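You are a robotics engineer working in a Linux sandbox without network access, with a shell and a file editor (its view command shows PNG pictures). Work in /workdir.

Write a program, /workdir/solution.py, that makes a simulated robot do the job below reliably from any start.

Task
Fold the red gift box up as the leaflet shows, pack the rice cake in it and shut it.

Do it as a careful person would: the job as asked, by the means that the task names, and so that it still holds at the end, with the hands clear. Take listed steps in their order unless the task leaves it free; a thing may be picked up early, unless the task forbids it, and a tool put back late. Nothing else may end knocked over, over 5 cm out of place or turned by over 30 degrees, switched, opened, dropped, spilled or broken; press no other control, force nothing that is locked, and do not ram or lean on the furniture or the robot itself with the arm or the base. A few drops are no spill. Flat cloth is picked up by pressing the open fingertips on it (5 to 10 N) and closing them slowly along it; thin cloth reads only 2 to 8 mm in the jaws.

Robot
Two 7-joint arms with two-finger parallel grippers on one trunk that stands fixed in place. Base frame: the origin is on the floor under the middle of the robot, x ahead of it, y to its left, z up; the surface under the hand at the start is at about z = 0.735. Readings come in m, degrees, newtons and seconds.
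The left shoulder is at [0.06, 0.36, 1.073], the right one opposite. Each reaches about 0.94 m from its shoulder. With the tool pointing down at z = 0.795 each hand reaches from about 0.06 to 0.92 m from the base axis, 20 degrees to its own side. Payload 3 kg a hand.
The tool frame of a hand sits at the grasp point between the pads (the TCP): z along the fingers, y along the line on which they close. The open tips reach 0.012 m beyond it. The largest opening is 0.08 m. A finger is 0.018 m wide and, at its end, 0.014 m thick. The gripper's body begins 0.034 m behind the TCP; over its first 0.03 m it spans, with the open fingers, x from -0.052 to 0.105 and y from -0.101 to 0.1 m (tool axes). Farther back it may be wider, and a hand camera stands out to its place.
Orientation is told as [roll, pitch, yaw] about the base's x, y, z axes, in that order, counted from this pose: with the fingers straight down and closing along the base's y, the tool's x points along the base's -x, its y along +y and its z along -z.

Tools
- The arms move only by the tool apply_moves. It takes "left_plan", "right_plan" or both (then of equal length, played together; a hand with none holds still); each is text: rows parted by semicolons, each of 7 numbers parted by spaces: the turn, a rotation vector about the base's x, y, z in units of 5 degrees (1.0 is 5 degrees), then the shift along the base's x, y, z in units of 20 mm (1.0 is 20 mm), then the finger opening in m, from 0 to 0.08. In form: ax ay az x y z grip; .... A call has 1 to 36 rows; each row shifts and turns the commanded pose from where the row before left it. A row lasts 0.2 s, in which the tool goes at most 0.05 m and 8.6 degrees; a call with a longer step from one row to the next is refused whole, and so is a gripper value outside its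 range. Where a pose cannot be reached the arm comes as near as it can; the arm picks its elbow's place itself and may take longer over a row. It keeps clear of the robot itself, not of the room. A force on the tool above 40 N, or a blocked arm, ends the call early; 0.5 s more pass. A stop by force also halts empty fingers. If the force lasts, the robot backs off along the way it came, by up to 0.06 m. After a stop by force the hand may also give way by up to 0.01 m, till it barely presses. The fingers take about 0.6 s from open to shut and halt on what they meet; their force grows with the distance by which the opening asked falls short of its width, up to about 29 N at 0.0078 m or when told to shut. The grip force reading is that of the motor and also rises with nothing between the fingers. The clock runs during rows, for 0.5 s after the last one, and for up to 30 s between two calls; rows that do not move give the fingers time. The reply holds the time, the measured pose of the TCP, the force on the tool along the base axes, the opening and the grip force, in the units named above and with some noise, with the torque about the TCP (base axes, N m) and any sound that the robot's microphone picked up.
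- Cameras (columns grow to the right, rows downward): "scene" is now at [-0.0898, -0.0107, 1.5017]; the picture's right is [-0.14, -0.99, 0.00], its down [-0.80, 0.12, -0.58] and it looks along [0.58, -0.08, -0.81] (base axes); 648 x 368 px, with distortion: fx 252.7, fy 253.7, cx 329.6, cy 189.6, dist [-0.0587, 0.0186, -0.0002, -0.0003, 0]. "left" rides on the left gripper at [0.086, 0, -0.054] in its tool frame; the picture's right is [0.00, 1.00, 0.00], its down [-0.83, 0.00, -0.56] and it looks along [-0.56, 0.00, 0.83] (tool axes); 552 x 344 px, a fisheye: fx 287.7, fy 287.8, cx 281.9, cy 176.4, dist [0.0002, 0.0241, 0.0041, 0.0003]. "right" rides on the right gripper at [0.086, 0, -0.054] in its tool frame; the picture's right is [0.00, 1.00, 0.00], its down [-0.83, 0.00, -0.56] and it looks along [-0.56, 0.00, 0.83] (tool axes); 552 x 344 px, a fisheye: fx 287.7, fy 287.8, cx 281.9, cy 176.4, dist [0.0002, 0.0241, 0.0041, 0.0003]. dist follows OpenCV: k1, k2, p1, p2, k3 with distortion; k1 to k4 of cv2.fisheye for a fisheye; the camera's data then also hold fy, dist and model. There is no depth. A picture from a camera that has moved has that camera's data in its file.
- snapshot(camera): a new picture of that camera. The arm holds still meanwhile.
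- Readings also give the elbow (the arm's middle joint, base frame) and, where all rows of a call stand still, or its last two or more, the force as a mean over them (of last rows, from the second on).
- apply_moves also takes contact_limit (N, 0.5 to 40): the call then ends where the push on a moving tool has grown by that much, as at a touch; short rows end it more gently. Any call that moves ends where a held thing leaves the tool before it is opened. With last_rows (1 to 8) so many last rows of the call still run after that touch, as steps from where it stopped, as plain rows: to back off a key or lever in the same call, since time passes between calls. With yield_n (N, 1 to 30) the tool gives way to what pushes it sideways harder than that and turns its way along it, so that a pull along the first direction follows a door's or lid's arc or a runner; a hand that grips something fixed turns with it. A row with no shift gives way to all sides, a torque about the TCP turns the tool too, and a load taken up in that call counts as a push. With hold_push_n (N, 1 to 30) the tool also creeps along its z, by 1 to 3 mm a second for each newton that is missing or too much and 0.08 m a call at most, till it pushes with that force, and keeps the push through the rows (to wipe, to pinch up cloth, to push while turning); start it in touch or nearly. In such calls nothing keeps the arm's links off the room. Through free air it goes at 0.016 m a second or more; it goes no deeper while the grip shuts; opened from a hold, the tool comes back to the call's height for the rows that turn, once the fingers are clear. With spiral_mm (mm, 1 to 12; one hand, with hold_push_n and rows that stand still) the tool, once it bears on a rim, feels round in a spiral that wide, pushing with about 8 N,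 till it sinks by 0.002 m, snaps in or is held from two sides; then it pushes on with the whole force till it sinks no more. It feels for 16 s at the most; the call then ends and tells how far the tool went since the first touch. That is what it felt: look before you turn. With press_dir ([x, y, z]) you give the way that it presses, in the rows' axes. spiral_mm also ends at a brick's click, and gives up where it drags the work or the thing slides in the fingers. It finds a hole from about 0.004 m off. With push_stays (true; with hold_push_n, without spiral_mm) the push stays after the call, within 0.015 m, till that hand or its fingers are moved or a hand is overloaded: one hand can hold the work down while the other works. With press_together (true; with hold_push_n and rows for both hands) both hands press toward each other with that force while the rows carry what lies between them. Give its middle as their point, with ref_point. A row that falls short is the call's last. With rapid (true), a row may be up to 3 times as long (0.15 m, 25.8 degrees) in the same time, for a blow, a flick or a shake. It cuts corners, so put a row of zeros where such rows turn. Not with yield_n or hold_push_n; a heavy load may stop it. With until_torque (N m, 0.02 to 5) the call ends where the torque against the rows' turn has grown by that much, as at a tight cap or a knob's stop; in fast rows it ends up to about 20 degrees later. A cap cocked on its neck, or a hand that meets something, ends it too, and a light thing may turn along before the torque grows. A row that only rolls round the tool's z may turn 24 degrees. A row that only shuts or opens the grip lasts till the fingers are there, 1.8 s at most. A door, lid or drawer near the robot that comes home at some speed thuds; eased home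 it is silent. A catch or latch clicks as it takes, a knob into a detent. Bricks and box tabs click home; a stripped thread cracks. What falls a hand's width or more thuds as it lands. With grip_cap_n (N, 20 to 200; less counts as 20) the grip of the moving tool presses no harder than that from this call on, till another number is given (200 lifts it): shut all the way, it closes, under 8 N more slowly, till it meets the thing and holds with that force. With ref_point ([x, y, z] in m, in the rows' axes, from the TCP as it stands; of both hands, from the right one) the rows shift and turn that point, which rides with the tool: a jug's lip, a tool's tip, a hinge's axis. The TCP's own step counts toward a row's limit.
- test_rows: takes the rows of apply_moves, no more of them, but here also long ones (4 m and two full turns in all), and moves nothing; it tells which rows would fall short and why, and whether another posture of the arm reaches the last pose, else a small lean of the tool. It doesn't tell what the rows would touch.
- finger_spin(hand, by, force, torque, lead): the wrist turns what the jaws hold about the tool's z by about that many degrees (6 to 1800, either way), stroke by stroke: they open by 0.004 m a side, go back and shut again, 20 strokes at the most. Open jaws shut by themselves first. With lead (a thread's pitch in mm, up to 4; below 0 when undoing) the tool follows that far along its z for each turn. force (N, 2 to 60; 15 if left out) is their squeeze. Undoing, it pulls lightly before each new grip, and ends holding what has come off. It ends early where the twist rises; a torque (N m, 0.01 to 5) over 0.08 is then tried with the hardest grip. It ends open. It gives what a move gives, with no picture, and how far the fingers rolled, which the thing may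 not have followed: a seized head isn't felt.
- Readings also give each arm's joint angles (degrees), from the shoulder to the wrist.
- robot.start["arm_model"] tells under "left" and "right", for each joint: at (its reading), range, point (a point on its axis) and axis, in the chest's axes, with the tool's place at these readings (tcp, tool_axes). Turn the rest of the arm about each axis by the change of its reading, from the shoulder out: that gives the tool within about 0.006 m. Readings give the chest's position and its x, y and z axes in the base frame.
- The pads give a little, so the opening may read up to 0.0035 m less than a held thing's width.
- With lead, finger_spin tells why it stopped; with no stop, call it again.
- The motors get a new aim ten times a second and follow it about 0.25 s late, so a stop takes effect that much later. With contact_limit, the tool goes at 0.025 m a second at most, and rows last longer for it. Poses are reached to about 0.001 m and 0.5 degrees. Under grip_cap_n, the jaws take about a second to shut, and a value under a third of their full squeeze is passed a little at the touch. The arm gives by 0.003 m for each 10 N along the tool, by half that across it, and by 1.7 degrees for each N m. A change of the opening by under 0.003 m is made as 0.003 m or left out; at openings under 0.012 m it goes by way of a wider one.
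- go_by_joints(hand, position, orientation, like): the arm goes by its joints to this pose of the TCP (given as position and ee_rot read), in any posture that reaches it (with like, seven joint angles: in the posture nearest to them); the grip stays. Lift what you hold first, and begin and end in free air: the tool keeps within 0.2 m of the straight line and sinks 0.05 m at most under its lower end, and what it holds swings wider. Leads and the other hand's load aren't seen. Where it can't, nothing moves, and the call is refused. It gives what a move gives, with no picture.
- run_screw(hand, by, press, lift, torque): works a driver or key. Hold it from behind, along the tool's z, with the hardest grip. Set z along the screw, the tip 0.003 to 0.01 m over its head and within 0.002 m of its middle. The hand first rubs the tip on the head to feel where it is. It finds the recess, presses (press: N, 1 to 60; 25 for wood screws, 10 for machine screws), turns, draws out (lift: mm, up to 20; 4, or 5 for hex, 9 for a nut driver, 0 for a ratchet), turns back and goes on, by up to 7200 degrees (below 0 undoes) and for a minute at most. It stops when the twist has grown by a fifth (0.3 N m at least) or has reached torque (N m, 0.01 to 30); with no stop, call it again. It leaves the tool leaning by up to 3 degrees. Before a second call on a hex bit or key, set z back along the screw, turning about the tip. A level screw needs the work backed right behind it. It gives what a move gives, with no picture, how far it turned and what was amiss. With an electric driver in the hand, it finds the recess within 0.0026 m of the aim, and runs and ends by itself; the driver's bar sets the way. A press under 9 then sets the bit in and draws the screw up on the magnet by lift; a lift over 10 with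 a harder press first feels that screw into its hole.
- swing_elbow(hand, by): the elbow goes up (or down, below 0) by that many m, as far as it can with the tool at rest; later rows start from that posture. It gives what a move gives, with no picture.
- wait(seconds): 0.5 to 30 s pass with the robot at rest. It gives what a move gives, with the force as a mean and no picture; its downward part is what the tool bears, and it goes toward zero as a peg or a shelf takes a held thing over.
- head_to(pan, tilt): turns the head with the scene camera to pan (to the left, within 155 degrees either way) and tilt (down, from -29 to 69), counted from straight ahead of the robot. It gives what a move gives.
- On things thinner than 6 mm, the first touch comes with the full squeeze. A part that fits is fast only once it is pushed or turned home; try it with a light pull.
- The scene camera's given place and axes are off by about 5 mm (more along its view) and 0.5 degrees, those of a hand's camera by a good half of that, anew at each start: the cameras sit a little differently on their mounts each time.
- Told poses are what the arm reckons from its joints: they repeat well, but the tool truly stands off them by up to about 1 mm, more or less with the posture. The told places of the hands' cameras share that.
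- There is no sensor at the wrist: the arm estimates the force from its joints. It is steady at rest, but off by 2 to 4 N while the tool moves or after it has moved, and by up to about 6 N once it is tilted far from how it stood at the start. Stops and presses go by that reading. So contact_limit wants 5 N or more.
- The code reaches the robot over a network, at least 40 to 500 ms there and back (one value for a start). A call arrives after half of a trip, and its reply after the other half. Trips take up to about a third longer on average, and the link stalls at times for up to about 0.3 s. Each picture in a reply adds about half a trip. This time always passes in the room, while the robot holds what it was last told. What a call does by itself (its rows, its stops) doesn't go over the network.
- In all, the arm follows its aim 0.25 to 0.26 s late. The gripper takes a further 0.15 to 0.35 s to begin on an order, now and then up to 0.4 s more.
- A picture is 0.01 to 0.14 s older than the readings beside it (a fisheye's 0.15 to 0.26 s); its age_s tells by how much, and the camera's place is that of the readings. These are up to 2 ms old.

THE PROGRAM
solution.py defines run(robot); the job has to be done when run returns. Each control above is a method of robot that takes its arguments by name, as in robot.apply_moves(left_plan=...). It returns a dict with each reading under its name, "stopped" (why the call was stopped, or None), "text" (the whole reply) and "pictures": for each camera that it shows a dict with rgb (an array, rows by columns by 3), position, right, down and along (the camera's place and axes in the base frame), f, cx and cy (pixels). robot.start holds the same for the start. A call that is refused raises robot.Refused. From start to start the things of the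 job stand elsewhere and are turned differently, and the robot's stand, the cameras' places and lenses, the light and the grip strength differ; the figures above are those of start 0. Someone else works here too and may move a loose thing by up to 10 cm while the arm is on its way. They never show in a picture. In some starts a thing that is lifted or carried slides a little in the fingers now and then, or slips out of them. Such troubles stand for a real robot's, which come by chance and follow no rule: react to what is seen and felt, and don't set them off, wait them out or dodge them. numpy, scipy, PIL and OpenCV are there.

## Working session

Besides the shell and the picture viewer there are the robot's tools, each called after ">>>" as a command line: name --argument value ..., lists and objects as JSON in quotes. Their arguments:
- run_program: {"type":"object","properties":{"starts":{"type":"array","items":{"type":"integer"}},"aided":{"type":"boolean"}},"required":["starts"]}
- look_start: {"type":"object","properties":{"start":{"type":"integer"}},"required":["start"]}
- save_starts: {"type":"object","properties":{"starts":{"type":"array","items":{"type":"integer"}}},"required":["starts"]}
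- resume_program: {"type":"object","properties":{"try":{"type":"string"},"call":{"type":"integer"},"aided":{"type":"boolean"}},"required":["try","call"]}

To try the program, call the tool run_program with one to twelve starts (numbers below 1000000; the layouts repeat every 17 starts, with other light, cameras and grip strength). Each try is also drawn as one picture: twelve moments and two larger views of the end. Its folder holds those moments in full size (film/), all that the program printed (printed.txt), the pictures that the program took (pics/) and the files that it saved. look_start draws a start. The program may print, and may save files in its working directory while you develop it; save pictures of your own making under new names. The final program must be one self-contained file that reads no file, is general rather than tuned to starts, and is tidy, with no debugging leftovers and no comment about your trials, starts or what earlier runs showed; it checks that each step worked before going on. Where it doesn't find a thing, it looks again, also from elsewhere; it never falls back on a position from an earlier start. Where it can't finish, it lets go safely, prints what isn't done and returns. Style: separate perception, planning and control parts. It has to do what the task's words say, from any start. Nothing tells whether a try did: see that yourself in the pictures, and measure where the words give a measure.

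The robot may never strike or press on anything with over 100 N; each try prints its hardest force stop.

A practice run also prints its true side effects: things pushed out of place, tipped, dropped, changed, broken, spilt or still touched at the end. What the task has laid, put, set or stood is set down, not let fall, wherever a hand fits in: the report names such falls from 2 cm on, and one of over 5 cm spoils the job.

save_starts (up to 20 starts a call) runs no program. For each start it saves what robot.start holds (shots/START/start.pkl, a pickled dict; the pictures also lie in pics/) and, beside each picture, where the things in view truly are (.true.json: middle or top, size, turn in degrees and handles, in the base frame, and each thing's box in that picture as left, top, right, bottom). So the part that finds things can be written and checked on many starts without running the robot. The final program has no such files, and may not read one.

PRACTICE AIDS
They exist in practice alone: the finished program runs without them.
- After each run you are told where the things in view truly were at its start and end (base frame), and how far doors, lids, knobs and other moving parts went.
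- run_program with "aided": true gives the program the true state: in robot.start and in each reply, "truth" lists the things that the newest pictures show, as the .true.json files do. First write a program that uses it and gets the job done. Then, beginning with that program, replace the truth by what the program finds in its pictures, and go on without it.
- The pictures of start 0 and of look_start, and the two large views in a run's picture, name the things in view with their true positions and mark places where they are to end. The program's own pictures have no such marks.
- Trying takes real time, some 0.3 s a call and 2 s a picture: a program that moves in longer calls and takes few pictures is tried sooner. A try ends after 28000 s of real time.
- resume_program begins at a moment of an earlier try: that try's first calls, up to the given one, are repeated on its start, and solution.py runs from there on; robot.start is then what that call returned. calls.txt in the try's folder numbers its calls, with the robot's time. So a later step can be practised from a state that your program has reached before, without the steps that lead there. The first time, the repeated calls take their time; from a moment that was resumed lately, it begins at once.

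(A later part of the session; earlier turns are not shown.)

```bash
cd /workdir; cat src/c_plan.py
```

```text
# ---------------------------------------------------------------------------------------------
# Planning
# ---------------------------------------------------------------------------------------------

FRONT, BACK = (-HALF_WIDTH, CARD / 2), (HALF_WIDTH, CARD / 2)  # (u, z) of the two long creases


def attitude(yaw=0.0, back=0.0, side=0.0):
    """Tool axes. At yaw 0 the jaws close along v, camera in front; the wrist leans to +u by back, to +v by side."""
    return turn("y", back) @ turn("x", -side) @ turn("z", yaw) @ FINGERS_DOWN


def put(spot, point, axes, gap):
    """The pose that brings a spot of the tool to a point."""
    return Pose(np.asarray(point, float) - axes @ np.asarray(spot, float), axes, gap)


def pad(finger, point, axes, gap):
    """The end of the pad of the finger on the tool's +y (1) or -y (-1) side is at the point."""
    return put((0, finger * gap / 2, TIP), point, axes, gap)


def tips(point, axes, gap):
    """The fingertips stand on the point, with their lowest corner at its height."""
    corners = np.array([(x, y, z) for x, z in ((-9, 8.5), (-5.5, TIP), (5.5, TIP), (9, 8.5))
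                        for y in (-gap / 2 - 13, gap / 2 + 13)])
    pose = put((0, 0, TIP), point, axes, gap)
    return shifted(pose, z=point[2] - (corners @ axes[2] + pose.point[2]).min())


def shifted(pose, u=0.0, v=0.0, z=0.0):
    return pose._replace(point=pose.point + (u, v, z))


def drawn_back(pose, distance):
    return pose._replace(point=pose.point - distance * pose.axes[:, 2])


def at_height(pose, z):
    return shifted(pose, z=z - pose.point[2])


def about(crease, radius, elevation, v):
    """A point at that radius from a long crease; elevation counts from +u."""
    c, s = cos_sin(elevation)
    return np.array([crease[0] + radius * c, v, crease[1] + radius * s])


def mirror(pose):
    flip = np.diag([1.0, -1.0, 1.0])
    return Pose(flip @ pose.point, flip @ pose.axes @ flip, pose.gap)


def both(step, way, rows=1):
    """The right hand goes the way, and the left one its mirror image."""
    return beat(step, rows, right=way, left=[mirror(pose) for pose in way])


HAND_ROOM = np.array([(25, 355), (47, 225), (82, 170)])  # corners (u, v) of the left hand's room beside the box


def cake_clearance(workplace, cake):
    """How far the cake lies from the left hand's room, and from where the hand that takes it would meet the box."""
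    hull, middle = workplace.from_base(cake_hull(cake))[:, None, :2], workplace.from_base(cake.centre)[:2]
    return min((hull - HAND_ROOM).max(2).min(),
               np.linalg.norm(np.maximum(np.abs(middle - (57, 0)) - (108, 100), 0)) - 115)


def choose_workplace(board, cake=None):
    """Of the places on the board that are clear of the leaflet and the cake, the one that the arms reach best."""
    def fits(place):
        floor = board.from_base(place.to_base([(u, v, 0) for u, v in PANELS["floor"].outline]))
        return ((np.abs(floor[:, :2]) < BOARD_HALF - 15).all() and board.from_base(place.origin)[0] <= -115
                and (cake is None or cake_clearance(place, cake) >= 10))

    def strain(place):
        x, y, _ = place.origin
        return np.hypot(2.5 * (x - 455), y + 160 - 1.5 * max(x - 470, 0))
    places = [GROUND.moved(x, y, yaw=-2) for x in range(410, 541, 5)
              for y in range(-260, -39, 5) if x <= 490 or y >= -90]
    return min(filter(fits, places), key=strain, default=None)


def choose_cake_place(board, workplace):
    """On the table along the left edge of the board, no farther off than it takes."""
    cakes = [Cake(board.to_base((u, BOARD_HALF[1] + 65, CAKE_SIZE[2] / 2 - BOARD)), board.yaw, 0)
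             for u in range(-60, 151, 10)]
    return max(cakes, key=lambda cake: min(cake_clearance(workplace, cake), 25))


def draw_back(now, hands):
    return [beat(BRISK, **{hand: shifted(drawn_back(now[hand], 30), z=30) for hand in hands})]


def survey(view):
    """Both hands look down on the blank: first from the front, then from the sides."""
    pose = (tips((20, -150, 240), attitude(back=15), 76), tips((50, -175, 200), attitude(90), 76))[view]
    return [both(FAST, [pose])._replace(free=True)]


WING_EDGE, FLAP_EDGE = (200, 110), (57, 185)


def slide_forward(distance, left, right):
    """Each hand pushes the far edge of the lid wing or of the side flap on its side."""
    def pusher(edge, pushed, z):
        return tips((edge[0] - pushed, -edge[1], z), attitude(90, back=-12), 4)

    def pushers(pushed, z):
        return dict(left=mirror(pusher(left, pushed, z)), right=pusher(right, pushed, z))
    return [fly(**pushers(-8, 60)),
            beat(BRISK, **pushers(-8, 8)),
            beat(SLOW, **pushers(-8, -0.6)),
            beat(7, **pushers(distance, -0.6)),
            beat(BRISK, **pushers(distance - 4, 20)),
            both(FAST, [tips((40, -165, 150), attitude(90), 76)])]


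def swung(pose, pivot, axis, angle):
    """The pose after a turn about a line through the pivot."""
    swing = turn(axis, angle)
    return Pose(swing @ (pose.point - pivot) + pivot, swing @ pose.axes, pose.gap)


def wall_grip(angle, v, gap=0, reach=40):
    """Jaws astride the front wall, which stands at that angle from flat."""
    return Pose(about(FRONT, reach, 180 - angle, v), attitude(-90, back=angle - 90), gap)


def front_scoop(u, z, back=-26, side=0):
    return pad(-1, (u, 18, z), attitude(-90, back, side), 24)


def floor_holder(u, z):
    return tips((u, -95, z), attitude(back=30), 76)


def scoop_arc(crease, radius, end):
    start = [front_scoop(-104, -3), front_scoop(-100, 0, -28), front_scoop(-97, 5, -32)]
    arc = [front_scoop(*about(crease, radius, 180 - a, 0)[::2], -32, np.interp(a, (25, 90), (0, 18)))
           for a in steps(600 / radius, end)]
    return start, arc


def touch_blank(now, u):
    return [fly(right=[at_height(now["right"], max(now["right"].point[2], 36)), floor_holder(u, 26)]),
            beat(BRISK, right=floor_holder(u, 11)),
            beat(SLOW, right=floor_holder(u, -1))]


def bear_down(now, hand, depth):
    return [beat(SLOW, **{hand: shifted(now[hand], z=-depth)})]


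def scoop_front_edge(now, start):
    return [fly(left=[at_height(now["left"], max(now["left"].point[2], 56)), front_scoop(-112, 40)]),
            beat(BRISK, left=front_scoop(-112, 6)),
            beat(SLOW, left=[front_scoop(-112, -3), *start])]


def ease_back_crease(now):
    """With the back wall held down, lifting the front edge bends the back crease, so the lid stands off the board."""
    start, arc = scoop_arc(BACK, 142, 52)
    down = [shifted(pose, u=-3) for pose in arc[::-1]] + [front_scoop(-110, -3)]
    return [*scoop_front_edge(now, start), beat(BRISK, left=arc), beat(BRISK, left=down)]


def leave_front_edge():
    return [beat(BRISK, left=[front_scoop(-130, -2), front_scoop(-130, 50)])]


def fold_front_wall(now):
    start, arc = scoop_arc(FRONT, 50, 132)
    return [*scoop_front_edge(now, start),
            beat(FOLD, left=arc),
            beat(rows=2),
            beat(BRISK, left=arc[::-1][:7] + [front_scoop(-90, 66, -32, 10)])]


def hold_side_flap():
    def holder(z):
        return tips((-4, 166, z), attitude(-90, side=24), 46)
    return [fly(left=[shifted(holder(90), u=-60, v=-30), holder(40)]),
            beat(BRISK, left=holder(11)),
            beat(3, left=holder(-1))]


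def fold_back_wall(now, wall, v, gap):
    """The fingers get under the far edge of the lid and bring it over."""
    def pusher(radius, elevation):
        return put((9, 0, TIP), about(BACK, radius, elevation, v), attitude(back=18), gap)
    under, above = max(wall - 3, 5), pusher(208, wall + 11)
    arc = [pusher(196, under)] + [pusher(182, a) for a in steps(under + 11, 140)]
    return [fly(right=[shifted(now["right"], z=35), shifted(above, u=-90, v=-60, z=40), shifted(above, z=25)]),
            beat(BRISK, right=pusher(208, under)),
            beat(FOLD, right=arc[:2]),
            beat(30, right=arc[2:]),
            beat(rows=2),
            beat(right=arc[::-1][:6] + [pusher(228, 72)])]


def take_front_wall(now, angle):
    grip = wall_grip(angle, 70, 30, reach=32)
    return [fly(left=[at_height(now["left"], 100), drawn_back(grip, 70)], right=tips((60, -220, 200), attitude(), 76)),
            beat(BRISK, left=grip),
            beat(left=grip._replace(gap=0))]


def ear_point(end, wall, fold, along, up):
    """A point of the right ear of the front (-1) or back (1) wall: along from its hinge, up from the wall's foot."""
    (cw, sw), (cf, sf) = cos_sin(wall), cos_sin(fold)
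    return np.array([end * (HALF_WIDTH + up * cw - along * sf * sw), -95 - along * cf,
                     CARD / 2 + up * sw + along * sf * cw])


def fold_ear(end, wall):
    """The pad of the outer finger meets the free edge of the front (-1) or back (1) ear aslant and sweeps it round."""
    slant = 45 if end > 0 else 35
    axes = attitude(end * slant, back=-10 if end > 0 else 0, side=-6)

    def pusher(fold):
        along, up = np.interp(fold, (45, 90), (40, 32)), np.interp(fold, (45, 90), (30, 24))
        return pad(-1, ear_point(end, wall, fold, along, up) - (0, 0, 9), axes, 40)
    c, s = cos_sin(slant)
    start = shifted(pusher(0), u=end * 12 * s, v=-12 * c)
    arc = [pusher(fold) for fold in steps(0, 130 if end > 0 else 122, 15)]
    return [fly(right=at_height(start, 95)),
            beat(BRISK, right=start),
            beat(FOLD, right=arc),
            beat(),
            beat(BRISK, right=arc[::-1][:5] + [shifted(arc[3], u=end * 4, v=-4)]),
            beat(right=at_height(arc[3], 95))]


def carry(now, u, v, yaw):
    """The free hand goes along, which keeps it out of the way and the box in its sight."""
    return [beat(BRISK, **{hand: shifted(swung(now[hand], np.zeros(3), "z", yaw), u, v) for hand in HANDS})]


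def beside(radius, elevation, inward=0.0, z=CARD / 2):
    """A point at that radius from a line along the right side; elevation counts from outward."""
    c, s = cos_sin(elevation)
    return np.array([0, -HALF_LENGTH + inward - radius * c, z + radius * s])


def raise_side(now, pivot, tilt):
    """The left hand tips the box about v = pivot; the right one gets a pad under the side flap and folds it up."""
    def scoop(point):
        return pad(-1, point, attitude(side=-27), 44)
    tipped = swung(now["left"], np.array([0, pivot, 0]), "x", -tilt)
    arc = [scoop(beside(np.interp(a, (20, 90), (112, 100)), a)) for a in steps(16, 106)]
    return [fly(right=[at_height(now["right"], 100), scoop((0, -240, 70))]),
            beat(BRISK, left=tipped, right=scoop((0, -238, 12))),
            beat(FOLD, right=scoop((0, -217, 14))),
            beat(FOLD, left=now["left"], right=arc[0]),
            beat(BRISK, right=arc),
            beat(),
            beat(BRISK, right=arc[::-1][:5] + [scoop(beside(135, 45))])]


def let_go_front(now):
    opened = now["left"]._replace(gap=30)
    return [beat(left=opened), beat(left=[drawn_back(opened, 50), tips((-20, 230, 170), attitude(-45), 40)])]


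def lid_grip(wall, lid, gap, low=False):
    """The left jaws astride the left edge of the lid; they reach past the wing at its upper end."""
    along, v, lean = (62, 85, 45) if low else (70, 80, 50)
    return Pose(on_lid(wall, lid, along, 0, v), attitude(90, back=90 - lid, side=lean), gap)


def take_lid(now, wall, lid, low=False):
    grip = lid_grip(wall, lid, 46, low)
    return [fly(left=[at_height(now["left"], 190), drawn_back(grip, 70)]),
            beat(BRISK, left=grip),
            beat(left=grip._replace(gap=0))]


def set_gap(now, hand, gap):
    return [beat(**{hand: now[hand]._replace(gap=gap)})]


def retake_lid(wall, lid, low):
    return [beat(FOLD, left=lid_grip(wall, lid, 30, low)), beat(left=lid_grip(wall, lid, 0, low))]


def swing_lid(now, angle):
    return [beat(FOLD, left=[swung(now["left"], about(BACK, 0, 0, 0), "y", -a) for a in steps(0, angle)[1:]])]


def let_go_lid(now):
    opened = now["left"]._replace(gap=40)
    return [beat(left=opened), beat(left=drawn_back(opened, 70))]


def palm(u, v, z, lean=10, back=-23):
    """The inner edge of the right palm, where it meets the back of the rear finger, is at the point."""
    return put((-20, -25, -34), (u, v, z), attitude(90, back=back, side=-lean), 0)


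def bar_side(now):
    """The palm lays the side flap over while the fingers right the front wall; the wall top then locks both ears.

    The hand leans toward the robot until it is down, or the wall's edge would jam on the finger's sloping back.
    """
    rise = [palm(-88, v, z, 14, 0) for v, z in ((-230, 58), (-204, 58), (-184, 76), (-160, 88), (-125, 88))]
    return [fly(right=[at_height(now["right"], 130), at_height(rise[0], 80)]),
            beat(BRISK, right=rise),
            beat(BRISK, right=palm(-98, -100, 86)),
            beat(FOLD, right=palm(-98, -77, 86)),
            beat(FOLD, right=palm(-44, -75, 89)),
            beat(FOLD, right=palm(-42, -72, 69, 5)),
            beat(SLOW, right=[palm(-37, -70, 65, 2, -10), palm(-35, -68, 62, 0, 0), palm(-35, -64, 55, 0, 0)]),
            beat()]


def lift_bar(now):
    return [beat(FOLD, right=shifted(now["right"], u=-12, z=3)),
            beat(BRISK, right=[palm(-64, -90, 100, 8, 0), palm(-75, -170, 130, 8, 0)])]


ROLL_U = -15


def side_jaws(inward, z, side, gap):
    return put((0, 0, TIP), beside(0, 0, inward, z) + (ROLL_U, 0, 0), attitude(side=side), gap)


def roll_side(pinned):
    """The back of the inner finger rolls the flap over the ears, until the jaws stand astride the double wall.

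    A flap that the ears pin down is first lifted with the jaws shut, so that the outer finger clears the board.
    """
    def pusher(point, lean=15, gap=64):
        return put((0, gap / 2 + 13, TIP), point + (ROLL_U, 0, 0), attitude(side=-lean), gap)
    if pinned:
        rise = [pusher(beside(np.interp(a, (20, 55), (114, 103)), a), np.interp(a, (30, 70), (30, 15)), 0)
                for a in steps(7, 70, 9)]
        lift = [beat(FOLD, right=rise[:3]), beat(BRISK, right=rise[3:]), beat(right=pusher(beside(104, 74)), rows=3)]
    else:
        rise = [pusher(beside(104, a)) for a in steps(30, 74)]
        lift = [beat(BRISK, right=rise)]
    over = [pusher(beside(np.interp(a, (90, 180), (44, 50)), a, 3.4, 62)) for a in steps(100, 180, 20)]
    return [fly(right=[at_height(shifted(rise[0], v=-34), 150), shifted(rise[0], v=-24)]),
            *lift,
            beat(BRISK, right=pusher(beside(104, 88))),
            beat(FOLD, right=over),
            beat(right=side_jaws(15, 47, -13, 48), rows=3),
            beat(FOLD, right=[side_jaws(17, 38, -10, 48), side_jaws(14, 22, 0, 48)])]


DOUBLE_WALL = 9.3


def seat_side():
    return [beat(FOLD, right=side_jaws(5, 22, 0, 24), rows=3)]


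def squeeze_side(gap, z=22):
    """The jaws swing the inner wall up against the ears, which brings its tab over the slot."""
    return [beat(SLOW, right=side_jaws(4, z, 0, 15)), beat(right=side_jaws(4, z, 0, gap)), beat(rows=2)]


def press_side(gap, z):
    """The palm comes down on the wall top."""
    return [beat(2, right=side_jaws(4, z, 0, gap)), beat(rows=2)]


def clamp_side():
    grip = side_jaws(4, 26, 0, 32)
    return [fly(right=[tips((-10, -220, 150), attitude(40, side=-25), 32), shifted(drawn_back(grip, 80), u=-15, v=-50),
                       drawn_back(grip, 60)]),
            beat(BRISK, right=grip),
            beat(right=grip._replace(gap=0))]


def leave_side(now):
    opened = now["right"]._replace(gap=24)
    return [beat(right=opened),
            beat(BRISK, right=drawn_back(opened, 50)),
            beat(right=[shifted(drawn_back(opened, 80), v=-60), PARKED])]


def on_lid(wall, lid, along, depth, v):
    """A point along the lid from its hinge and at a depth in front of its inner face; lid counts from +u."""
    c, s = cos_sin(lid)
    return about(BACK, WALL, wall, v) + (along * c - depth * s, 0, along * s + depth * c)


PARKED = tips((0, -240, 170), attitude(70, side=-25), 40)


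def park(now):
    return [beat(right=[at_height(now["right"], max(now["right"].point[2], 150)), PARKED])]


def push_lid_back(now, wall):
    def pusher(lid, depth=0):
        return put((-9, 0, TIP), on_lid(wall, lid, 116, depth, -60), attitude(), 0)
    arc = [pusher(lid) for lid in steps(wall, -12)]
    start = pusher(wall, 24)
    return [fly(right=[at_height(now["right"], 230), at_height(start, 230)]),
            beat(BRISK, right=start),
            beat(BRISK, right=arc),
            beat(),
            beat(BRISK, right=[pusher(lid) for lid in steps(0, 60)] + [pusher(60, 30)]),
            beat(right=[shifted(pusher(60, 30), v=-130), PARKED])]


def set_lid(now, wall, lid, stages):
    """The left hand, which holds the lid, takes the back wall and the lid through the stages, each a pair of angles."""
    def moved(to_wall, to_lid):
        pose = swung(now["left"], on_lid(wall, lid, 0, 0, 0), "y", lid - to_lid)
        return shifted(pose, *(on_lid(to_wall, lid, 0, 0, 0) - on_lid(wall, lid, 0, 0, 0)))
    stages = np.array([(wall, lid), *stages])
    return [beat(FOLD, left=[moved(*angles) for angles in np.linspace(a, b, 6)[1:]])
            for a, b in zip(stages, stages[1:])]


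CAKE_GAP = 34.2  # asking for this gap gives a grip that holds the cake without denting it


def cake_frame(cake):
    """At the middle of the cake with v along it, whichever way round suits the left wrist."""
    return Frame(cake.centre, (cake.yaw + 165) % 180 - 75)


def cake_jaws(z, gap):
    return Pose(np.array([0.0, 0.0, z]), attitude(-90), gap)


def over_cake(now, z):
    return [fly(left=[at_height(now["left"], max(now["left"].point[2], z)), cake_jaws(z, 72)])]


def astride_cake():
    return [beat(SLOW + 1, left=cake_jaws(CAKE_GRIP_HEIGHT, 72))]


def lift_cake():
    return [beat(left=cake_jaws(CAKE_GRIP_HEIGHT, CAKE_GAP)), beat(rows=3), beat(FOLD, left=cake_jaws(26, CAKE_GAP))]


def set_cake_down(now):
    return [beat(30, left=[at_height(now["left"], 70), cake_jaws(70, CAKE_GAP)]),
            beat(FOLD, left=cake_jaws(CAKE_GRIP_HEIGHT + 2, CAKE_GAP)),
            beat(left=cake_jaws(CAKE_GRIP_HEIGHT + 2, 60)),
            beat(BRISK, left=cake_jaws(110, 60))]


CAKE_LOW = Pose(np.array([7, 0, 45.0]), attitude(-90, back=-14), CAKE_GAP)


def bring_cake(now):
    """The cake is turned beside the box, clear of the folded wing; the hand leans toward the robot, off the lid."""
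    over = shifted(CAKE_LOW, u=-10, z=85)
    return [beat(BRISK, left=at_height(now["left"], 130)),
            beat(30, left=[shifted(over, v=np.clip(now["left"].point[1], 220, 300)), over])]


def lay_cake(v):
    """The hand goes down at v as far as the fingers fit between the walls."""
    low = shifted(CAKE_LOW, v=v)
    opened = low._replace(gap=48)
    return [beat(BRISK, left=[shifted(low, u=-10, z=85), shifted(low, z=40)]),
            beat(FOLD, left=low),
            beat(left=opened),
            beat(BRISK, left=shifted(opened, u=-10, z=90))]


def fold_wing(now, wall, lid):
    """The rear finger, reaching in from the side, sweeps the right wing round."""
    def pusher(depth, v):
        return put((-7, -30, TIP), on_lid(wall, lid, 54, depth, v), attitude(90, back=90 - lid, side=-52), 60)
    start = pusher(-25, -124)
    arc = [pusher(*spot) for spot in ((-3, -124), (18, -118), (32, -105), (38, -88), (35, -72), (30, -58))]
    clear = drawn_back(now["right"], 60)
    return [fly(right=[clear, tips((clear.point[0], -170, 170), attitude(45, side=-25), 60), drawn_back(start, 50)]),
            beat(BRISK, right=start),
            beat(FOLD, right=arc),
            beat(),
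            beat(BRISK, right=[arc[4], arc[3], pusher(36, -125)]),
            beat(right=drawn_back(pusher(36, -125), 50))]


def on_tuck(wall, lid, fold, radius, v):
    """A point on the outside of the tuck flap."""
    c, s = cos_sin(fold)
    return on_lid(wall, lid, LID + radius * c + CARD / 2 * s, radius * s - CARD / 2 * c, v)


def fold_tuck(wall, lid):
    """The front finger sweeps the tuck flap over; the other one stays behind the lid."""
    def pusher(fold):
        behind = np.interp(lid + fold, (150, 190), (13, 0))
        return put((0, -38 - behind, TIP), on_tuck(wall, lid, fold, 38, 30), attitude(-90), 76)
    arc = [pusher(fold) for fold in steps(0, 130, 15)]
    start = shifted(arc[0], u=14)
    return [fly(left=[shifted(start, v=150, z=50), shifted(start, z=50)]),
            beat(BRISK, left=start),
            beat(FOLD, left=arc),
            beat(),
            beat(BRISK, left=[pusher(100), pusher(70), shifted(pusher(70), z=25)])]


def take_side_wall(now):
    grip = Pose(np.array([-25, 95, 54.0]), attitude(back=-32), 28)
    return [fly(left=[shifted(now["left"], u=-40, v=110), drawn_back(grip, 110), drawn_back(grip, 50)]),
            beat(BRISK, left=grip),
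            beat(left=grip._replace(gap=0))]


def wing_jaws(wall, lid, outward=0.0):
    """Astride the lid's right edge: the outer fingertip presses the wing in, the inner one lies on the lid."""
    axes = turn("y", 0.45 * (90 - lid)) @ turn("z", -45) @ attitude(back=45)
    return pad(-1, on_lid(wall, lid, 58, 22, -84 - outward), axes, 35)


def take_wings(wall, lid):
    near = wing_jaws(wall, lid, 22)
    return [both(FAST, [drawn_back(near, 50)])._replace(free=True),
            both(BRISK, [near]),
            both(SLOW, [wing_jaws(wall, lid)])]


def wings_in(wall, start, end):
    return [both(SLOW + 2, [wing_jaws(wall, lid) for lid in steps(start, end, 8)[1:]])]


def crease_lid(wall):
    """The outer fingers pass outside the walls; the inner ones push the lid on, so that it keeps the wings in."""
    def jaws(lid, outward):
        pose = wing_jaws(wall, 147, outward)
        return shifted(pose, *(on_lid(wall, lid, 62, 0, 0) - on_lid(wall, 147, 62, 0, 0)))
    return [both(SLOW + 2, [jaws(147, 20), jaws(158, 26), jaws(166, 26)]),
            both(FOLD, [jaws(lid, 26) for lid in (150, 135, 120)]),
            both(FAST, [drawn_back(jaws(115, 30), 50)])]


def hold_wall_top():
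    def holder(z):
        return put((5.5, 0, TIP), (-8, 102.5, z), attitude(-90, side=22), 40)
    return [fly(left=shifted(holder(100), v=25)), beat(BRISK, left=holder(68)), beat(3, left=holder(54.5))]


RIDGE_GAP, RIDGE_LEAN = 31, 28


def ridge_jaws(wall, lid, fold, lean, gap, radius=38):
    """The right hand is astride the ridge between lid and tuck flap, with its front pad's end on the flap."""
    return pad(1, on_tuck(wall, lid, fold, radius, 5), attitude(90, back=-lean, side=-15), gap)


def take_ridge(wall, lid, fold):
    """The front finger folds the tuck flap under the lid, which stays up until the flap has passed the front wall."""
    start = ridge_jaws(wall, lid, fold, RIDGE_LEAN, 56, 40)
    arc = [ridge_jaws(wall, *angles, RIDGE_LEAN, 56, 40) for angles in ((lid, 80), (134, 95), (138, 110), (143, 122))]
    return [fly(right=drawn_back(start, 50)), beat(BRISK, right=drawn_back(start, 8)), beat(SLOW, right=[start, *arc])]


def lower_lid(wall):
    return [beat(SLOW, 2, right=ridge_jaws(wall, 146, 123, RIDGE_LEAN, 44)),
            beat(SLOW, 2, right=ridge_jaws(wall, 148, 124, RIDGE_LEAN, RIDGE_GAP)),
            beat(SLOW, right=ridge_jaws(wall, 153, 124, RIDGE_LEAN, RIDGE_GAP))]


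def tuck_in(wall):
    """The front finger guides the flap in behind the front wall while the rear one rocks the lid down."""
    def jaws(lid, fold, lean):
        radius = (RIDGE_GAP * cos_sin(180 - lid + lean)[1] - CARD / 2) / cos_sin(fold)[1]
        return ridge_jaws(wall, lid, fold, lean, RIDGE_GAP, radius)
    return [beat(SLOW, right=[jaws(*stage) for stage in ((158, 116, 24), (163, 106, 15), (168, 99, 6), (174, 94, -4))])]


def press_lid():
    """Without leaving the lid, the fingertips slide to its front edge and press it down."""
    def presser(z):
        return tips((-22, 5, z), attitude(90, side=-15), RIDGE_GAP)
    return [beat(2, right=presser(64)),
            beat(2, right=presser(59)),
            beat(rows=2),
            beat(SLOW, right=presser(68)),
            beat(BRISK, right=presser(110))]


def press_lid_home():
    """Shut jaws keep off the front edge, so they cannot lift the lid again as they leave."""
    def presser(z):
        return tips((-16, 0, z), attitude(90, side=-15), 0)
    return [fly(right=presser(120)),
            beat(FOLD, right=presser(72)),
            beat(3, right=presser(60)),
            beat(rows=2),
            beat(BRISK, right=presser(110))]
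```

```bash
cd /workdir; sed -n 1,330p src/d_job.py
```

```text
# ---------------------------------------------------------------------------------------------
# The job, step by step
# ---------------------------------------------------------------------------------------------

PLAIN, MIRRORED = 1, -1  # mirrored, a plan for the right hand and side is played by the left hand on the left side
SIDE = {PLAIN: "right", MIRRORED: "left"}
TRIES = 3
ARM_STIFFNESS = 4.5  # N for each mm


class GiveUp(Exception):
    """A step did not work however often it was tried."""


class Job:
    def __init__(self, robot):
        self.arms = Arms(robot)
        self.eyes = Eyes(self.arms)
        self.box = self.board = self.cake = None
        self.seen = FLAT
        self.moved_last = ()

    # Means that all steps share

    def now(self, side):
        return self.arms.aimed(self.box.frame.mirrored(side))

    def angle(self, crease):
        return self.box.angles[crease]

    def wall_and_lid(self):
        return self.angle("back wall"), self.angle("back wall") + self.angle("lid")

    def expect(self, angles, shift=0):
        self.box = Box(self.box.frame.moved(shift), {**self.box.angles, **angles})

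    def play(self, side, beats, later=(), **options):
        """After a stop, a hand that holds the box goes back to where it began."""
        frame, before = self.box.frame.mirrored(side), self.now(side)
        hands = {hand for each in beats for hand in each.ways}
        pinching = {hand for hand in hands if self.arms.pinches(frame.hand(hand))}
        self.moved_last = [frame.hand(hand) for hand in hands]
        try:
            self.arms.play(frame, beats, later, **options)
        except Trouble:
            pinching = {hand for hand in pinching if self.arms.pinches(frame.hand(hand))}
            holders = {hand: before[hand] for hand in HANDS if hand not in hands or hand in pinching}
            if holders:
                self.arms.play(frame, [beat(FOLD, **holders)])
            raise

    def within_reach(self, side, plans):
        """The first of the plans that stretches neither arm, else the one that stretches them least."""
        frame = self.box.frame.mirrored(side)

        def stretch(plan):
            return max(self.arms.arm[frame.hand(hand)].stretch(frame.pose_to_base(pose)) for each in plan
                       for hand, way in each.ways.items() for pose in way)
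        return min(plans, key=lambda plan: max(stretch(plan), 1))

    def bear_down(self, side, hand, force):
        """A hand that touches the card sinks or rises until it presses with about that force."""
        missing = force - self.arms.force(self.box.frame.mirrored(side).hand(hand))[2]
        if abs(missing) > 3:
            self.play(side, bear_down(self.now(side), hand, np.clip(missing / ARM_STIFFNESS, -3, 3.5)))

    def back_off(self):
        free = [hand for hand in self.moved_last if not self.arms.pinches(hand)]
        if free:
            with contextlib.suppress(Trouble):
                self.arms.play(GROUND, draw_back(self.arms.aimed(GROUND), free))

    def look(self, changed=()):
        """Measures the box anew; if it is not to be made out, again from farther off."""
        for _ in range(TRIES):
            held = any(map(self.arms.pinches, HANDS))
            box = locate_box(self.box, self.eyes.views(), changed, self.seen, 1.2 if held else 3)
            if box:
                self.box, self.seen = box, box.angles
                return
            self.back_off()
        raise GiveUp("the box is not to be seen")

    def attempt(self, what, step, *arguments):
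        """Repeats a step until it tells that it has worked."""
        for _ in range(TRIES):
            try:
                if step(*arguments):
                    return
                print(f"Trying to {what}: it has not worked yet.")
            except Trouble as trouble:
                print(f"Trying to {what}: {trouble}.")
                self.back_off()
                if self.board:
                    self.look([crease for crease in ("front wall", "back wall", "lid") if self.angle(crease) < 80])
        raise GiveUp(f"could not {what}")

    def folded(self, crease, expected, least):
        """Looks whether a crease has been folded far enough."""
        self.expect({crease: expected})
        self.look([crease])
        return (self.angle(crease) - least) * (expected - least) >= 0

    def hold(self, side, hand, plan):
        """Unless the hand pinches card already, it takes hold by the plan."""
        def take():
            self.play(side, plan(self.now(side)))
            if not self.arms.pinches(holder):
                raise Trouble("the jaws are empty")
            return True
        holder = self.box.frame.mirrored(side).hand(hand)
        if not self.arms.pinches(holder):
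            self.attempt("take hold of the box", take)

    def hold_front_wall(self, side=PLAIN):
        self.hold(side, "left", lambda now: take_front_wall(now, self.angle("front wall")))

    def hold_right_wall(self):
        self.hold(PLAIN, "right", lambda _: clamp_side())

    def hold_left_wall(self):
        self.hold(PLAIN, "left", take_side_wall)

    def hold_lid(self, low):
        self.hold(MIRRORED, "left", lambda now: take_lid(now, *self.wall_and_lid(), low))

    def regrip_lid(self, changed, low):
        """Lets the box settle on the board before it is measured."""
        self.play(MIRRORED, set_gap(self.now(MIRRORED), "left", 30))
        self.look(changed)
        self.play(MIRRORED, retake_lid(*self.wall_and_lid(), low))

    # Finding things and making room

    def survey(self):
        blank = find_blank(self.eyes.views())
        if not blank:
            pan, tilt = self.arms.reply["head pan, tilt"]
            self.arms.call("head_to", pan=-20 * np.sign(pan), tilt=tilt)
            self.arms.play(GROUND.moved(420, -120), survey(0))
            return False
        self.box, views = blank, []
        for view in (0, 1):
            self.play(PLAIN, survey(view))
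            views += self.eyes.views()
        blank = self.eyes.calibrate(find_blank(views) or blank, views)
        if blank:
            self.box, self.board = blank, find_board(views, blank.frame)
            self.cake = find_cake(views, self.board, self.board.origin, 560)
        return bool(blank)

    def search_cake(self):
        """The left hand looks down where the cake was last seen, then round about."""
        middle = self.cake.centre if self.cake else self.board.to_base((-60, BOARD_HALF[1], 20))
        for u, v in ((0, 0), (-120, 60), (-60, -150), (-140, -330)):
            frame = cake_frame(self.cake or Cake(middle, 90, 0))
            frame = Frame(middle + (u, v, 0), frame.yaw if u == v == 0 else 0)
            self.arms.play(frame, over_cake(self.arms.aimed(frame), 190))
            cake = find_cake(self.eyes.views(), self.board, frame.origin, 260)
            if cake:
                self.cake = cake
                return
        raise GiveUp("the rice cake is not to be seen")

    def make_room(self):
        self.arms.spread_elbows()
        self.attempt("find the flat box", self.survey)
        if not self.cake:
            self.search_cake()
        if not choose_workplace(self.board, self.cake):
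            self.attempt("move the rice cake aside", self.move_cake_aside)

    def move_cake_aside(self):
        place = choose_cake_place(self.board, self.workplace())
        self.attempt("pick the rice cake up", self.pick_cake)
        self.set_cake_down(place)
        self.search_cake()
        self.play(PLAIN, survey(1))
        return np.linalg.norm(self.cake.centre - place.centre) < 40

    def workplace(self):
        return choose_workplace(self.board, self.cake) or choose_workplace(self.board) or self.board.moved(-160)

    # Leaflet step 2: front and back wall

    def fold_long_walls(self):
        side = MIRRORED if self.box.frame.yaw > 20 else PLAIN
        self.attempt("ease the back crease", self.ease_back_crease, side)
        self.attempt("fold the front wall", self.fold_front_wall, side)
        self.attempt("fold the back wall", self.fold_back_wall, side)
        self.attempt("bring the box to the workplace", self.carry_box, side)
        if side == MIRRORED:
            self.play(side, let_go_front(self.now(side)))
            self.look()

    def overhang(self):
        return -BOARD_HALF[0] - self.board.from_base(self.box.frame.to_base((-HALF_WIDTH - WALL, 0, 0)))[0]

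    def slide_to_edge(self):
        distance = 22 - self.overhang()
        choices = (WING_EDGE, WING_EDGE), (WING_EDGE, FLAP_EDGE), (FLAP_EDGE, WING_EDGE)
        self.play(PLAIN, self.within_reach(PLAIN, [slide_forward(distance, *edges) for edges in choices]))
        self.expect({}, -distance)
        self.look()
        return self.overhang() > 12

    def offer_front_edge(self):
        """A pad only gets under the front edge where that overhangs the board."""
        if self.overhang() < 12 and self.angle("front wall") < 12:
            self.attempt("slide the blank over the board's edge", self.slide_to_edge)

    def press_blank(self, side, u, force):
        self.play(side, touch_blank(self.now(side), u))
        self.bear_down(side, "right", force)

    def ease_back_crease(self, side):
        self.offer_front_edge()
        self.press_blank(side, 70, 22)
        self.play(side, ease_back_crease(self.now(side)))
        self.press_blank(side, 12, 27)
        self.play(side, leave_front_edge())
        self.expect({"front wall": 0}, 3)
        return self.folded("back wall", 11, 6)

    def fold_front_wall(self, side):
        self.offer_front_edge()
        if self.now(side)["right"].point[2] > 25:
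            self.press_blank(side, 12, 27)
        self.play(side, fold_front_wall(self.now(side)))
        self.expect({"back wall": 11}, 2)
        return self.folded("front wall", 64, 48)

    def fold_back_wall(self, side):
        self.play(side, hold_side_flap())
        self.bear_down(side, "left", 18)
        wall = max(self.angle("back wall"), 11)
        plans = [fold_back_wall(self.now(side), wall, v, gap) for v, gap in ((10, 76), (-32, 40))]
        self.play(side, self.within_reach(side, plans))
        self.expect({}, -6)
        return self.folded("back wall", 61, 46)

    def carry_box(self, side):
        self.hold_front_wall(side)
        frame, target = self.box.frame.mirrored(side), self.workplace()
        self.play(side, carry(self.now(side), *frame.from_base(target.origin)[:2], side * (target.yaw - frame.yaw)))
        self.box = self.box._replace(frame=target)
        self.look()
        return np.linalg.norm(self.box.frame.origin - target.origin) < 15 and abs(self.box.frame.yaw - target.yaw) < 6

    # Leaflet steps 3 and 4: ears and outer walls

    def fold_ears_and_flaps(self):
        for end in ("back", "front"):
            self.attempt(f"fold the right {end} ear", self.fold_ear, PLAIN, end)
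        self.attempt("raise the right side", self.raise_side, PLAIN)
        self.expect({"back wall": self.angle("back wall") + 3})
        self.hold_lid(low=False)
        self.play(PLAIN, let_go_front(self.now(PLAIN)))
        self.look()
        for end in ("front", "back"):
            self.attempt(f"fold the left {end} ear", self.fold_ear, MIRRORED, end)
        self.regrip_lid(["back wall"], low=False)
        self.attempt("raise the left side", self.raise_side, MIRRORED)

    def hold_for_side(self, side):
        if side == PLAIN:
            self.hold_front_wall()
        else:
            self.hold_lid(low=False)

    def fold_ear(self, side, end):
        self.hold_for_side(side)
        self.play(side, fold_ear(1 if end == "back" else -1, self.angle(f"{end} wall") + 1))
        self.expect({"back wall": min(self.angle("back wall"), 53)})
        return self.folded(f"{SIDE[side]} {end} ear", 70, 48)

    def raise_side(self, side):
        self.hold_for_side(side)
        self.play(side, raise_side(self.now(side), *{PLAIN: (224, 4), MIRRORED: (98, 6.5)}[side]))
        return self.folded(f"{SIDE[side]} outer wall", 45, 32)

    # Leaflet step 5: inner walls

    def fold_double_walls(self):
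        self.attempt("set the front and back wall upright", self.bar_left_side)
        self.attempt("fold the right double wall", self.fold_double_wall, PLAIN)
        self.hold_lid(low=True)
        self.lift_bar()
        self.attempt("fold the left double wall", self.fold_double_wall, MIRRORED)

    def bar_left_side(self):
        """The left palm holds the left flap over the ears, and so both long walls, while the right side is folded."""
        self.hold_lid(low=False)
        if self.angle("left wall top") > 70:
            self.lift_bar()
        self.attempt("right the back wall", self.right_back_wall)
        self.play(MIRRORED, bar_side(self.now(MIRRORED)))
        self.play(MIRRORED, let_go_lid(self.now(MIRRORED)))
        self.play(PLAIN, park(self.now(PLAIN)))
        self.expect({"front wall": 84, "back wall": 85, "lid": 0, "right outer wall": 18,
                     "left outer wall": 90, "left wall top": 90, "left front ear": 90, "left back ear": 90}, 15)
        self.look(["back wall", "front wall", "right outer wall"])
        return min(self.angle("front wall"), self.angle("back wall")) > 72

    def right_back_wall(self):
        self.hold_lid(low=False)
        self.play(MIRRORED, swing_lid(self.now(MIRRORED), 85 - self.angle("back wall")))
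        self.expect({"lid": 4}, -5)
        return self.folded("back wall", 80, 66)

    def lift_bar(self):
        self.play(MIRRORED, lift_bar(self.now(MIRRORED)))
        self.expect({"left outer wall": 47, "left wall top": 54, "left front ear": 83})
        self.regrip_lid(["left outer wall"], low=True)

    def fold_double_wall(self, side):
        outer, top, inner = (f"{SIDE[side]} {part}" for part in ("outer wall", "wall top", "inner wall"))
        if side == MIRRORED:
            self.hold_lid(low=True)
        self.arms.heard = ""
        with contextlib.suppress(Trouble):
            self.play(side, roll_side(side == PLAIN or self.angle(outer) < 34))
            self.latch(side)
        latched = "click" in self.arms.heard
        if latched:
            self.expect({outer: 90, top: 82, inner: 98, f"{SIDE[side]} front ear": 90, f"{SIDE[side]} back ear": 90,
                         "front wall": 88, "back wall": 88})
            if side == MIRRORED:
```

```bash
cd /workdir; sed -n 330,520p src/d_job.py; cat dev/g7.py; cat dev/t.sh
```

```text
            if side == MIRRORED:
                self.play(side, let_go_lid(self.now(side)))
        self.play(side, leave_side(self.now(side)))
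        self.look([] if latched else [outer, top, inner])
        return latched

    def latch(self, side):
        """The tab lies over its slot when the double wall is squeezed just flat; a harder squeeze keeps it up."""
        hand, asked = SIDE[side], 7.0
        self.play(side, seat_side())
        for _ in range(7):
            self.play(side, squeeze_side(asked, 21))
            gap, grip = self.arms.gap(hand), self.arms.grip(hand)
            if gap < DOUBLE_WALL - 1.5:
                return
            for stroke in (press_side(asked, 10.5), squeeze_side(asked, 13)):
                if "click" not in self.arms.heard:
                    self.play(side, stroke)
            if "click" in self.arms.heard:
                self.play(side, squeeze_side(0, 20))
                return
            stiffness = np.clip(grip / max(gap - asked, 0.5), 2, 8)
            asked = max(DOUBLE_WALL - (10 if gap < DOUBLE_WALL + 0.5 else max(12, grip + 3)) / stiffness, 0)

    # The rice cake

    def open_lid(self):
        self.attempt("fold the left lid wing", self.fold_wing, MIRRORED)
        self.attempt("bend the lid back", self.push_lid_back)
        self.play(PLAIN, leave_side(self.now(PLAIN)))
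        self.look()

    def push_lid_back(self):
        self.hold_right_wall()
        self.play(MIRRORED, push_lid_back(self.now(MIRRORED), self.angle("back wall")))
        return self.folded("lid", -53, -38)

    def holds_cake(self):
        return self.arms.aim["left"].gap == CAKE_GAP and self.arms.grip("left") > 2.5

    def cake_stays(self):
        """Looks whether the cake still lies where the hand is going."""
        before, self.cake = self.cake, follow_cake(self.eyes.views(), self.board, self.cake)
        if not self.cake:
            self.cake = before
            raise Trouble("the rice cake is out of sight")
        return np.linalg.norm(self.cake.centre - before.centre) < 12

    def pick_cake(self):
        self.moved_last = ["left"]
        self.search_cake()
        for _ in range(TRIES):
            frame = cake_frame(self.cake)
            self.arms.play(frame, over_cake(self.arms.aimed(frame), 70))
            if self.cake_stays():
                break
        frame = cake_frame(self.cake)
        self.arms.play(frame, over_cake(self.arms.aimed(frame), 50)[:1])
        self.arms.play(frame, astride_cake(), contact_limit=6)
        if not self.cake_stays():
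            raise Trouble("the rice cake has moved")
        self.arms.play(frame, lift_cake())
        if not self.holds_cake():
            self.set_cake_down(self.cake)
        return self.holds_cake()

    def set_cake_down(self, place):
        frame = cake_frame(place)
        self.arms.play(frame, set_cake_down(self.arms.aimed(frame)))
        self.cake = place

    def pack_cake(self):
        self.attempt("pack the rice cake", self.lay_cake)
        self.play(MIRRORED, park(self.now(MIRRORED)))

    def lay_cake(self):
        if not self.holds_cake():
            self.attempt("pick the rice cake up", self.pick_cake)
        self.play(PLAIN, bring_cake(self.now(PLAIN)), lay_cake(0))
        if self.holds_cake():
            cake = find_held_cake(self.eyes.views(), self.arms.aim["left"])
            self.play(PLAIN, lay_cake(np.clip(-self.box.frame.from_base(cake.centre)[1], -30, 30)))
        self.look()
        return cake_is_inside(self.box, self.eyes.views())

    # Leaflet steps 6 and 7: wings, tuck flap and lid

    def fold_lid_flaps(self):
        self.attempt("right the lid", self.right_lid)
        self.attempt("fold the tuck flap", self.fold_tuck)
        self.hold_left_wall()
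        self.play(MIRRORED, let_go_lid(self.now(MIRRORED)))
        self.look(["lid"])
        self.attempt("fold the right lid wing", self.fold_wing, PLAIN)
        self.play(PLAIN, park(self.now(PLAIN)))
        self.play(MIRRORED, leave_side(self.now(MIRRORED)))
        self.look(["lid"])

    def right_lid(self):
        self.hold_lid(low=True)
        self.play(MIRRORED, set_lid(self.now(MIRRORED), *self.wall_and_lid(), [(88, 103), (88, 85)]))
        return self.folded("lid", -2, -15)

    def fold_tuck(self):
        self.hold_lid(low=True)
        self.play(PLAIN, fold_tuck(*self.wall_and_lid()))
        return self.folded("tuck flap", 66, 48)

    def fold_wing(self, side):
        if side == PLAIN:
            self.hold_left_wall()
        else:
            self.hold_right_wall()
        wall, lid = self.wall_and_lid()
        self.play(side, fold_wing(self.now(side), wall, lid + 3))
        self.expect({"lid": self.angle("lid") - 7 * (side == PLAIN)})
        return self.folded(f"{SIDE[side]} lid wing", 74, 52)

    def shut_lid(self):
        self.attempt("shut the lid", self.close_lid)

    def close_lid(self):
        if self.angle("lid") < 24:
            self.attempt("guide the wings into the box", self.guide_wings)
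        if self.angle("lid") < 62:
            self.tuck_flap_in()
        if self.lid_stays_down():
            self.play(MIRRORED, press_lid_home())
            if self.lid_stays_down() and self.angle("lid") > 82:
                return True
        self.expect({"lid": 46, "tuck flap": 48})
        return False

    def guide_wings(self):
        wall, lid = self.wall_and_lid()
        self.play(PLAIN, take_wings(wall, lid) + wings_in(wall, lid, 147) + crease_lid(wall))
        self.expect({"left lid wing": 87, "right lid wing": 87, "tuck flap": 63}, -4)
        return self.folded("lid", 35, 24)

    def tuck_flap_in(self):
        self.play(MIRRORED, hold_wall_top())
        if self.angle("lid") < 40:
            self.expect({"lid": 41}, 3)
        self.look()
        wall, lid = self.wall_and_lid()
        fold = min(self.angle("tuck flap"), 64)
        self.play(MIRRORED, take_ridge(wall, lid, fold) + lower_lid(wall) + tuck_in(wall) + press_lid())

    def lid_stays_down(self):
        """With both hands clear, the lid springs up again unless its flap is in the box."""
        for side in (PLAIN, MIRRORED):
            self.play(side, park(self.now(side)))
        self.expect({"lid": 90, "tuck flap": 88})
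        self.look(["lid"])
        return lid_is_down(self.box, self.eyes.views())

    def let_go(self):
        if self.holds_cake():
            self.set_cake_down(self.cake)
        now = self.arms.aimed(GROUND)
        self.arms.play(GROUND, [beat(**{hand: now[hand]._replace(gap=max(now[hand].gap, 24)) for hand in HANDS})])
        for _ in range(2):
            self.arms.play(GROUND, draw_back(self.arms.aimed(GROUND), HANDS))


def run(robot):
    job = Job(robot)
    stages = [("finding the things", job.make_room),
              ("front and back wall", job.fold_long_walls),
              ("ears and outer walls", job.fold_ears_and_flaps),
              ("inner walls", job.fold_double_walls),
              ("opening the lid", job.open_lid),
              ("packing the rice cake", job.pack_cake),
              ("lid wings and tuck flap", job.fold_lid_flaps),
              ("shutting the lid", job.shut_lid)]
    for index, (_, stage) in enumerate(stages):
        try:
            stage()
        except (GiveUp, Trouble) as reason:
            print(f"Stopped: {reason}. Not done: {', '.join(name for name, _ in stages[index:])}.")
            with contextlib.suppress(Trouble):
                job.let_go()
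            return
    print("The box is folded, packed and shut.")
import numpy as np,os
from scipy.spatial.transform import Rotation
def run(robot):
    out=[]; S=dict(robot.start)
    def rd(r): out.append('%.1f/%.1f%s'%(r['left_finger_gap']*1000,r['left_grip_force'],'!' if r['stopped'] else '')); return r
    Y=Rotation.from_euler('xyz',S['left_ee_rot'],degrees=True).apply([0,1,0]); X=np.cross(Y,[0,0,-1])
    def row(g,y=0,z=0,yaw=0,x=0): return '0 0 %g %g %g %g %g'%(yaw/5,*((Y*y+X*x)/20+[0,0,z/20]),g/1000)
    def go(*rs,**k):
        r=robot.apply_moves(left_plan=';'.join(x if isinstance(x,str) else row(x) for x in rs),**k); S.update(r); return r
    def grip(name,*rs,n=2,**k):
        out.append('| '+name); rd(go(*rs,**k))
        for i in range(n): r=rd(robot.wait(seconds=0.5))
        g=r['left_finger_gap']*1000
        if r['left_grip_force']<0.5*(42.5-g)-1: raise StopIteration
    def watch(n=14):
        import cv2
        t0=S['time_s']
        ims=[np.float32(robot.snapshot(camera='left')['pictures']['left']['rgb'][305:340]).mean(2,dtype=np.float32) for i in range(n)]
        r=robot.wait(seconds=0.5); ref=np.float32(robot.snapshot(camera='left')['pictures']['left']['rgb'][305:340]).mean(2,dtype=np.float32)
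        for im in ims:
            sh=[]
            for x0 in (130,340):
                q=cv2.matchTemplate(im[:,x0-50:x0+150],ref[:,x0:x0+100],cv2.TM_CCOEFF_NORMED)[0]; k=q[1:-1].argmax()+1
                sh.append(k-50+(q[k+1]-q[k-1])/(4*q[k]-2*q[k+1]-2*q[k-1]))
            out.append('%.1f'%(r['left_finger_gap']*1000+(sh[1]-sh[0])/3.4))
        out.append('(%.1fs)'%(r['time_s']-t0-1.05))
        return rd(r)
    try: exec(ORDER,{**globals(),**locals()})
    except StopIteration: pass
    go(72); print('X',*out)
t () 
{ 
    ( echo "ORDER='''$1'''";
    cat dev/g7.py ) > solution.py
}
```

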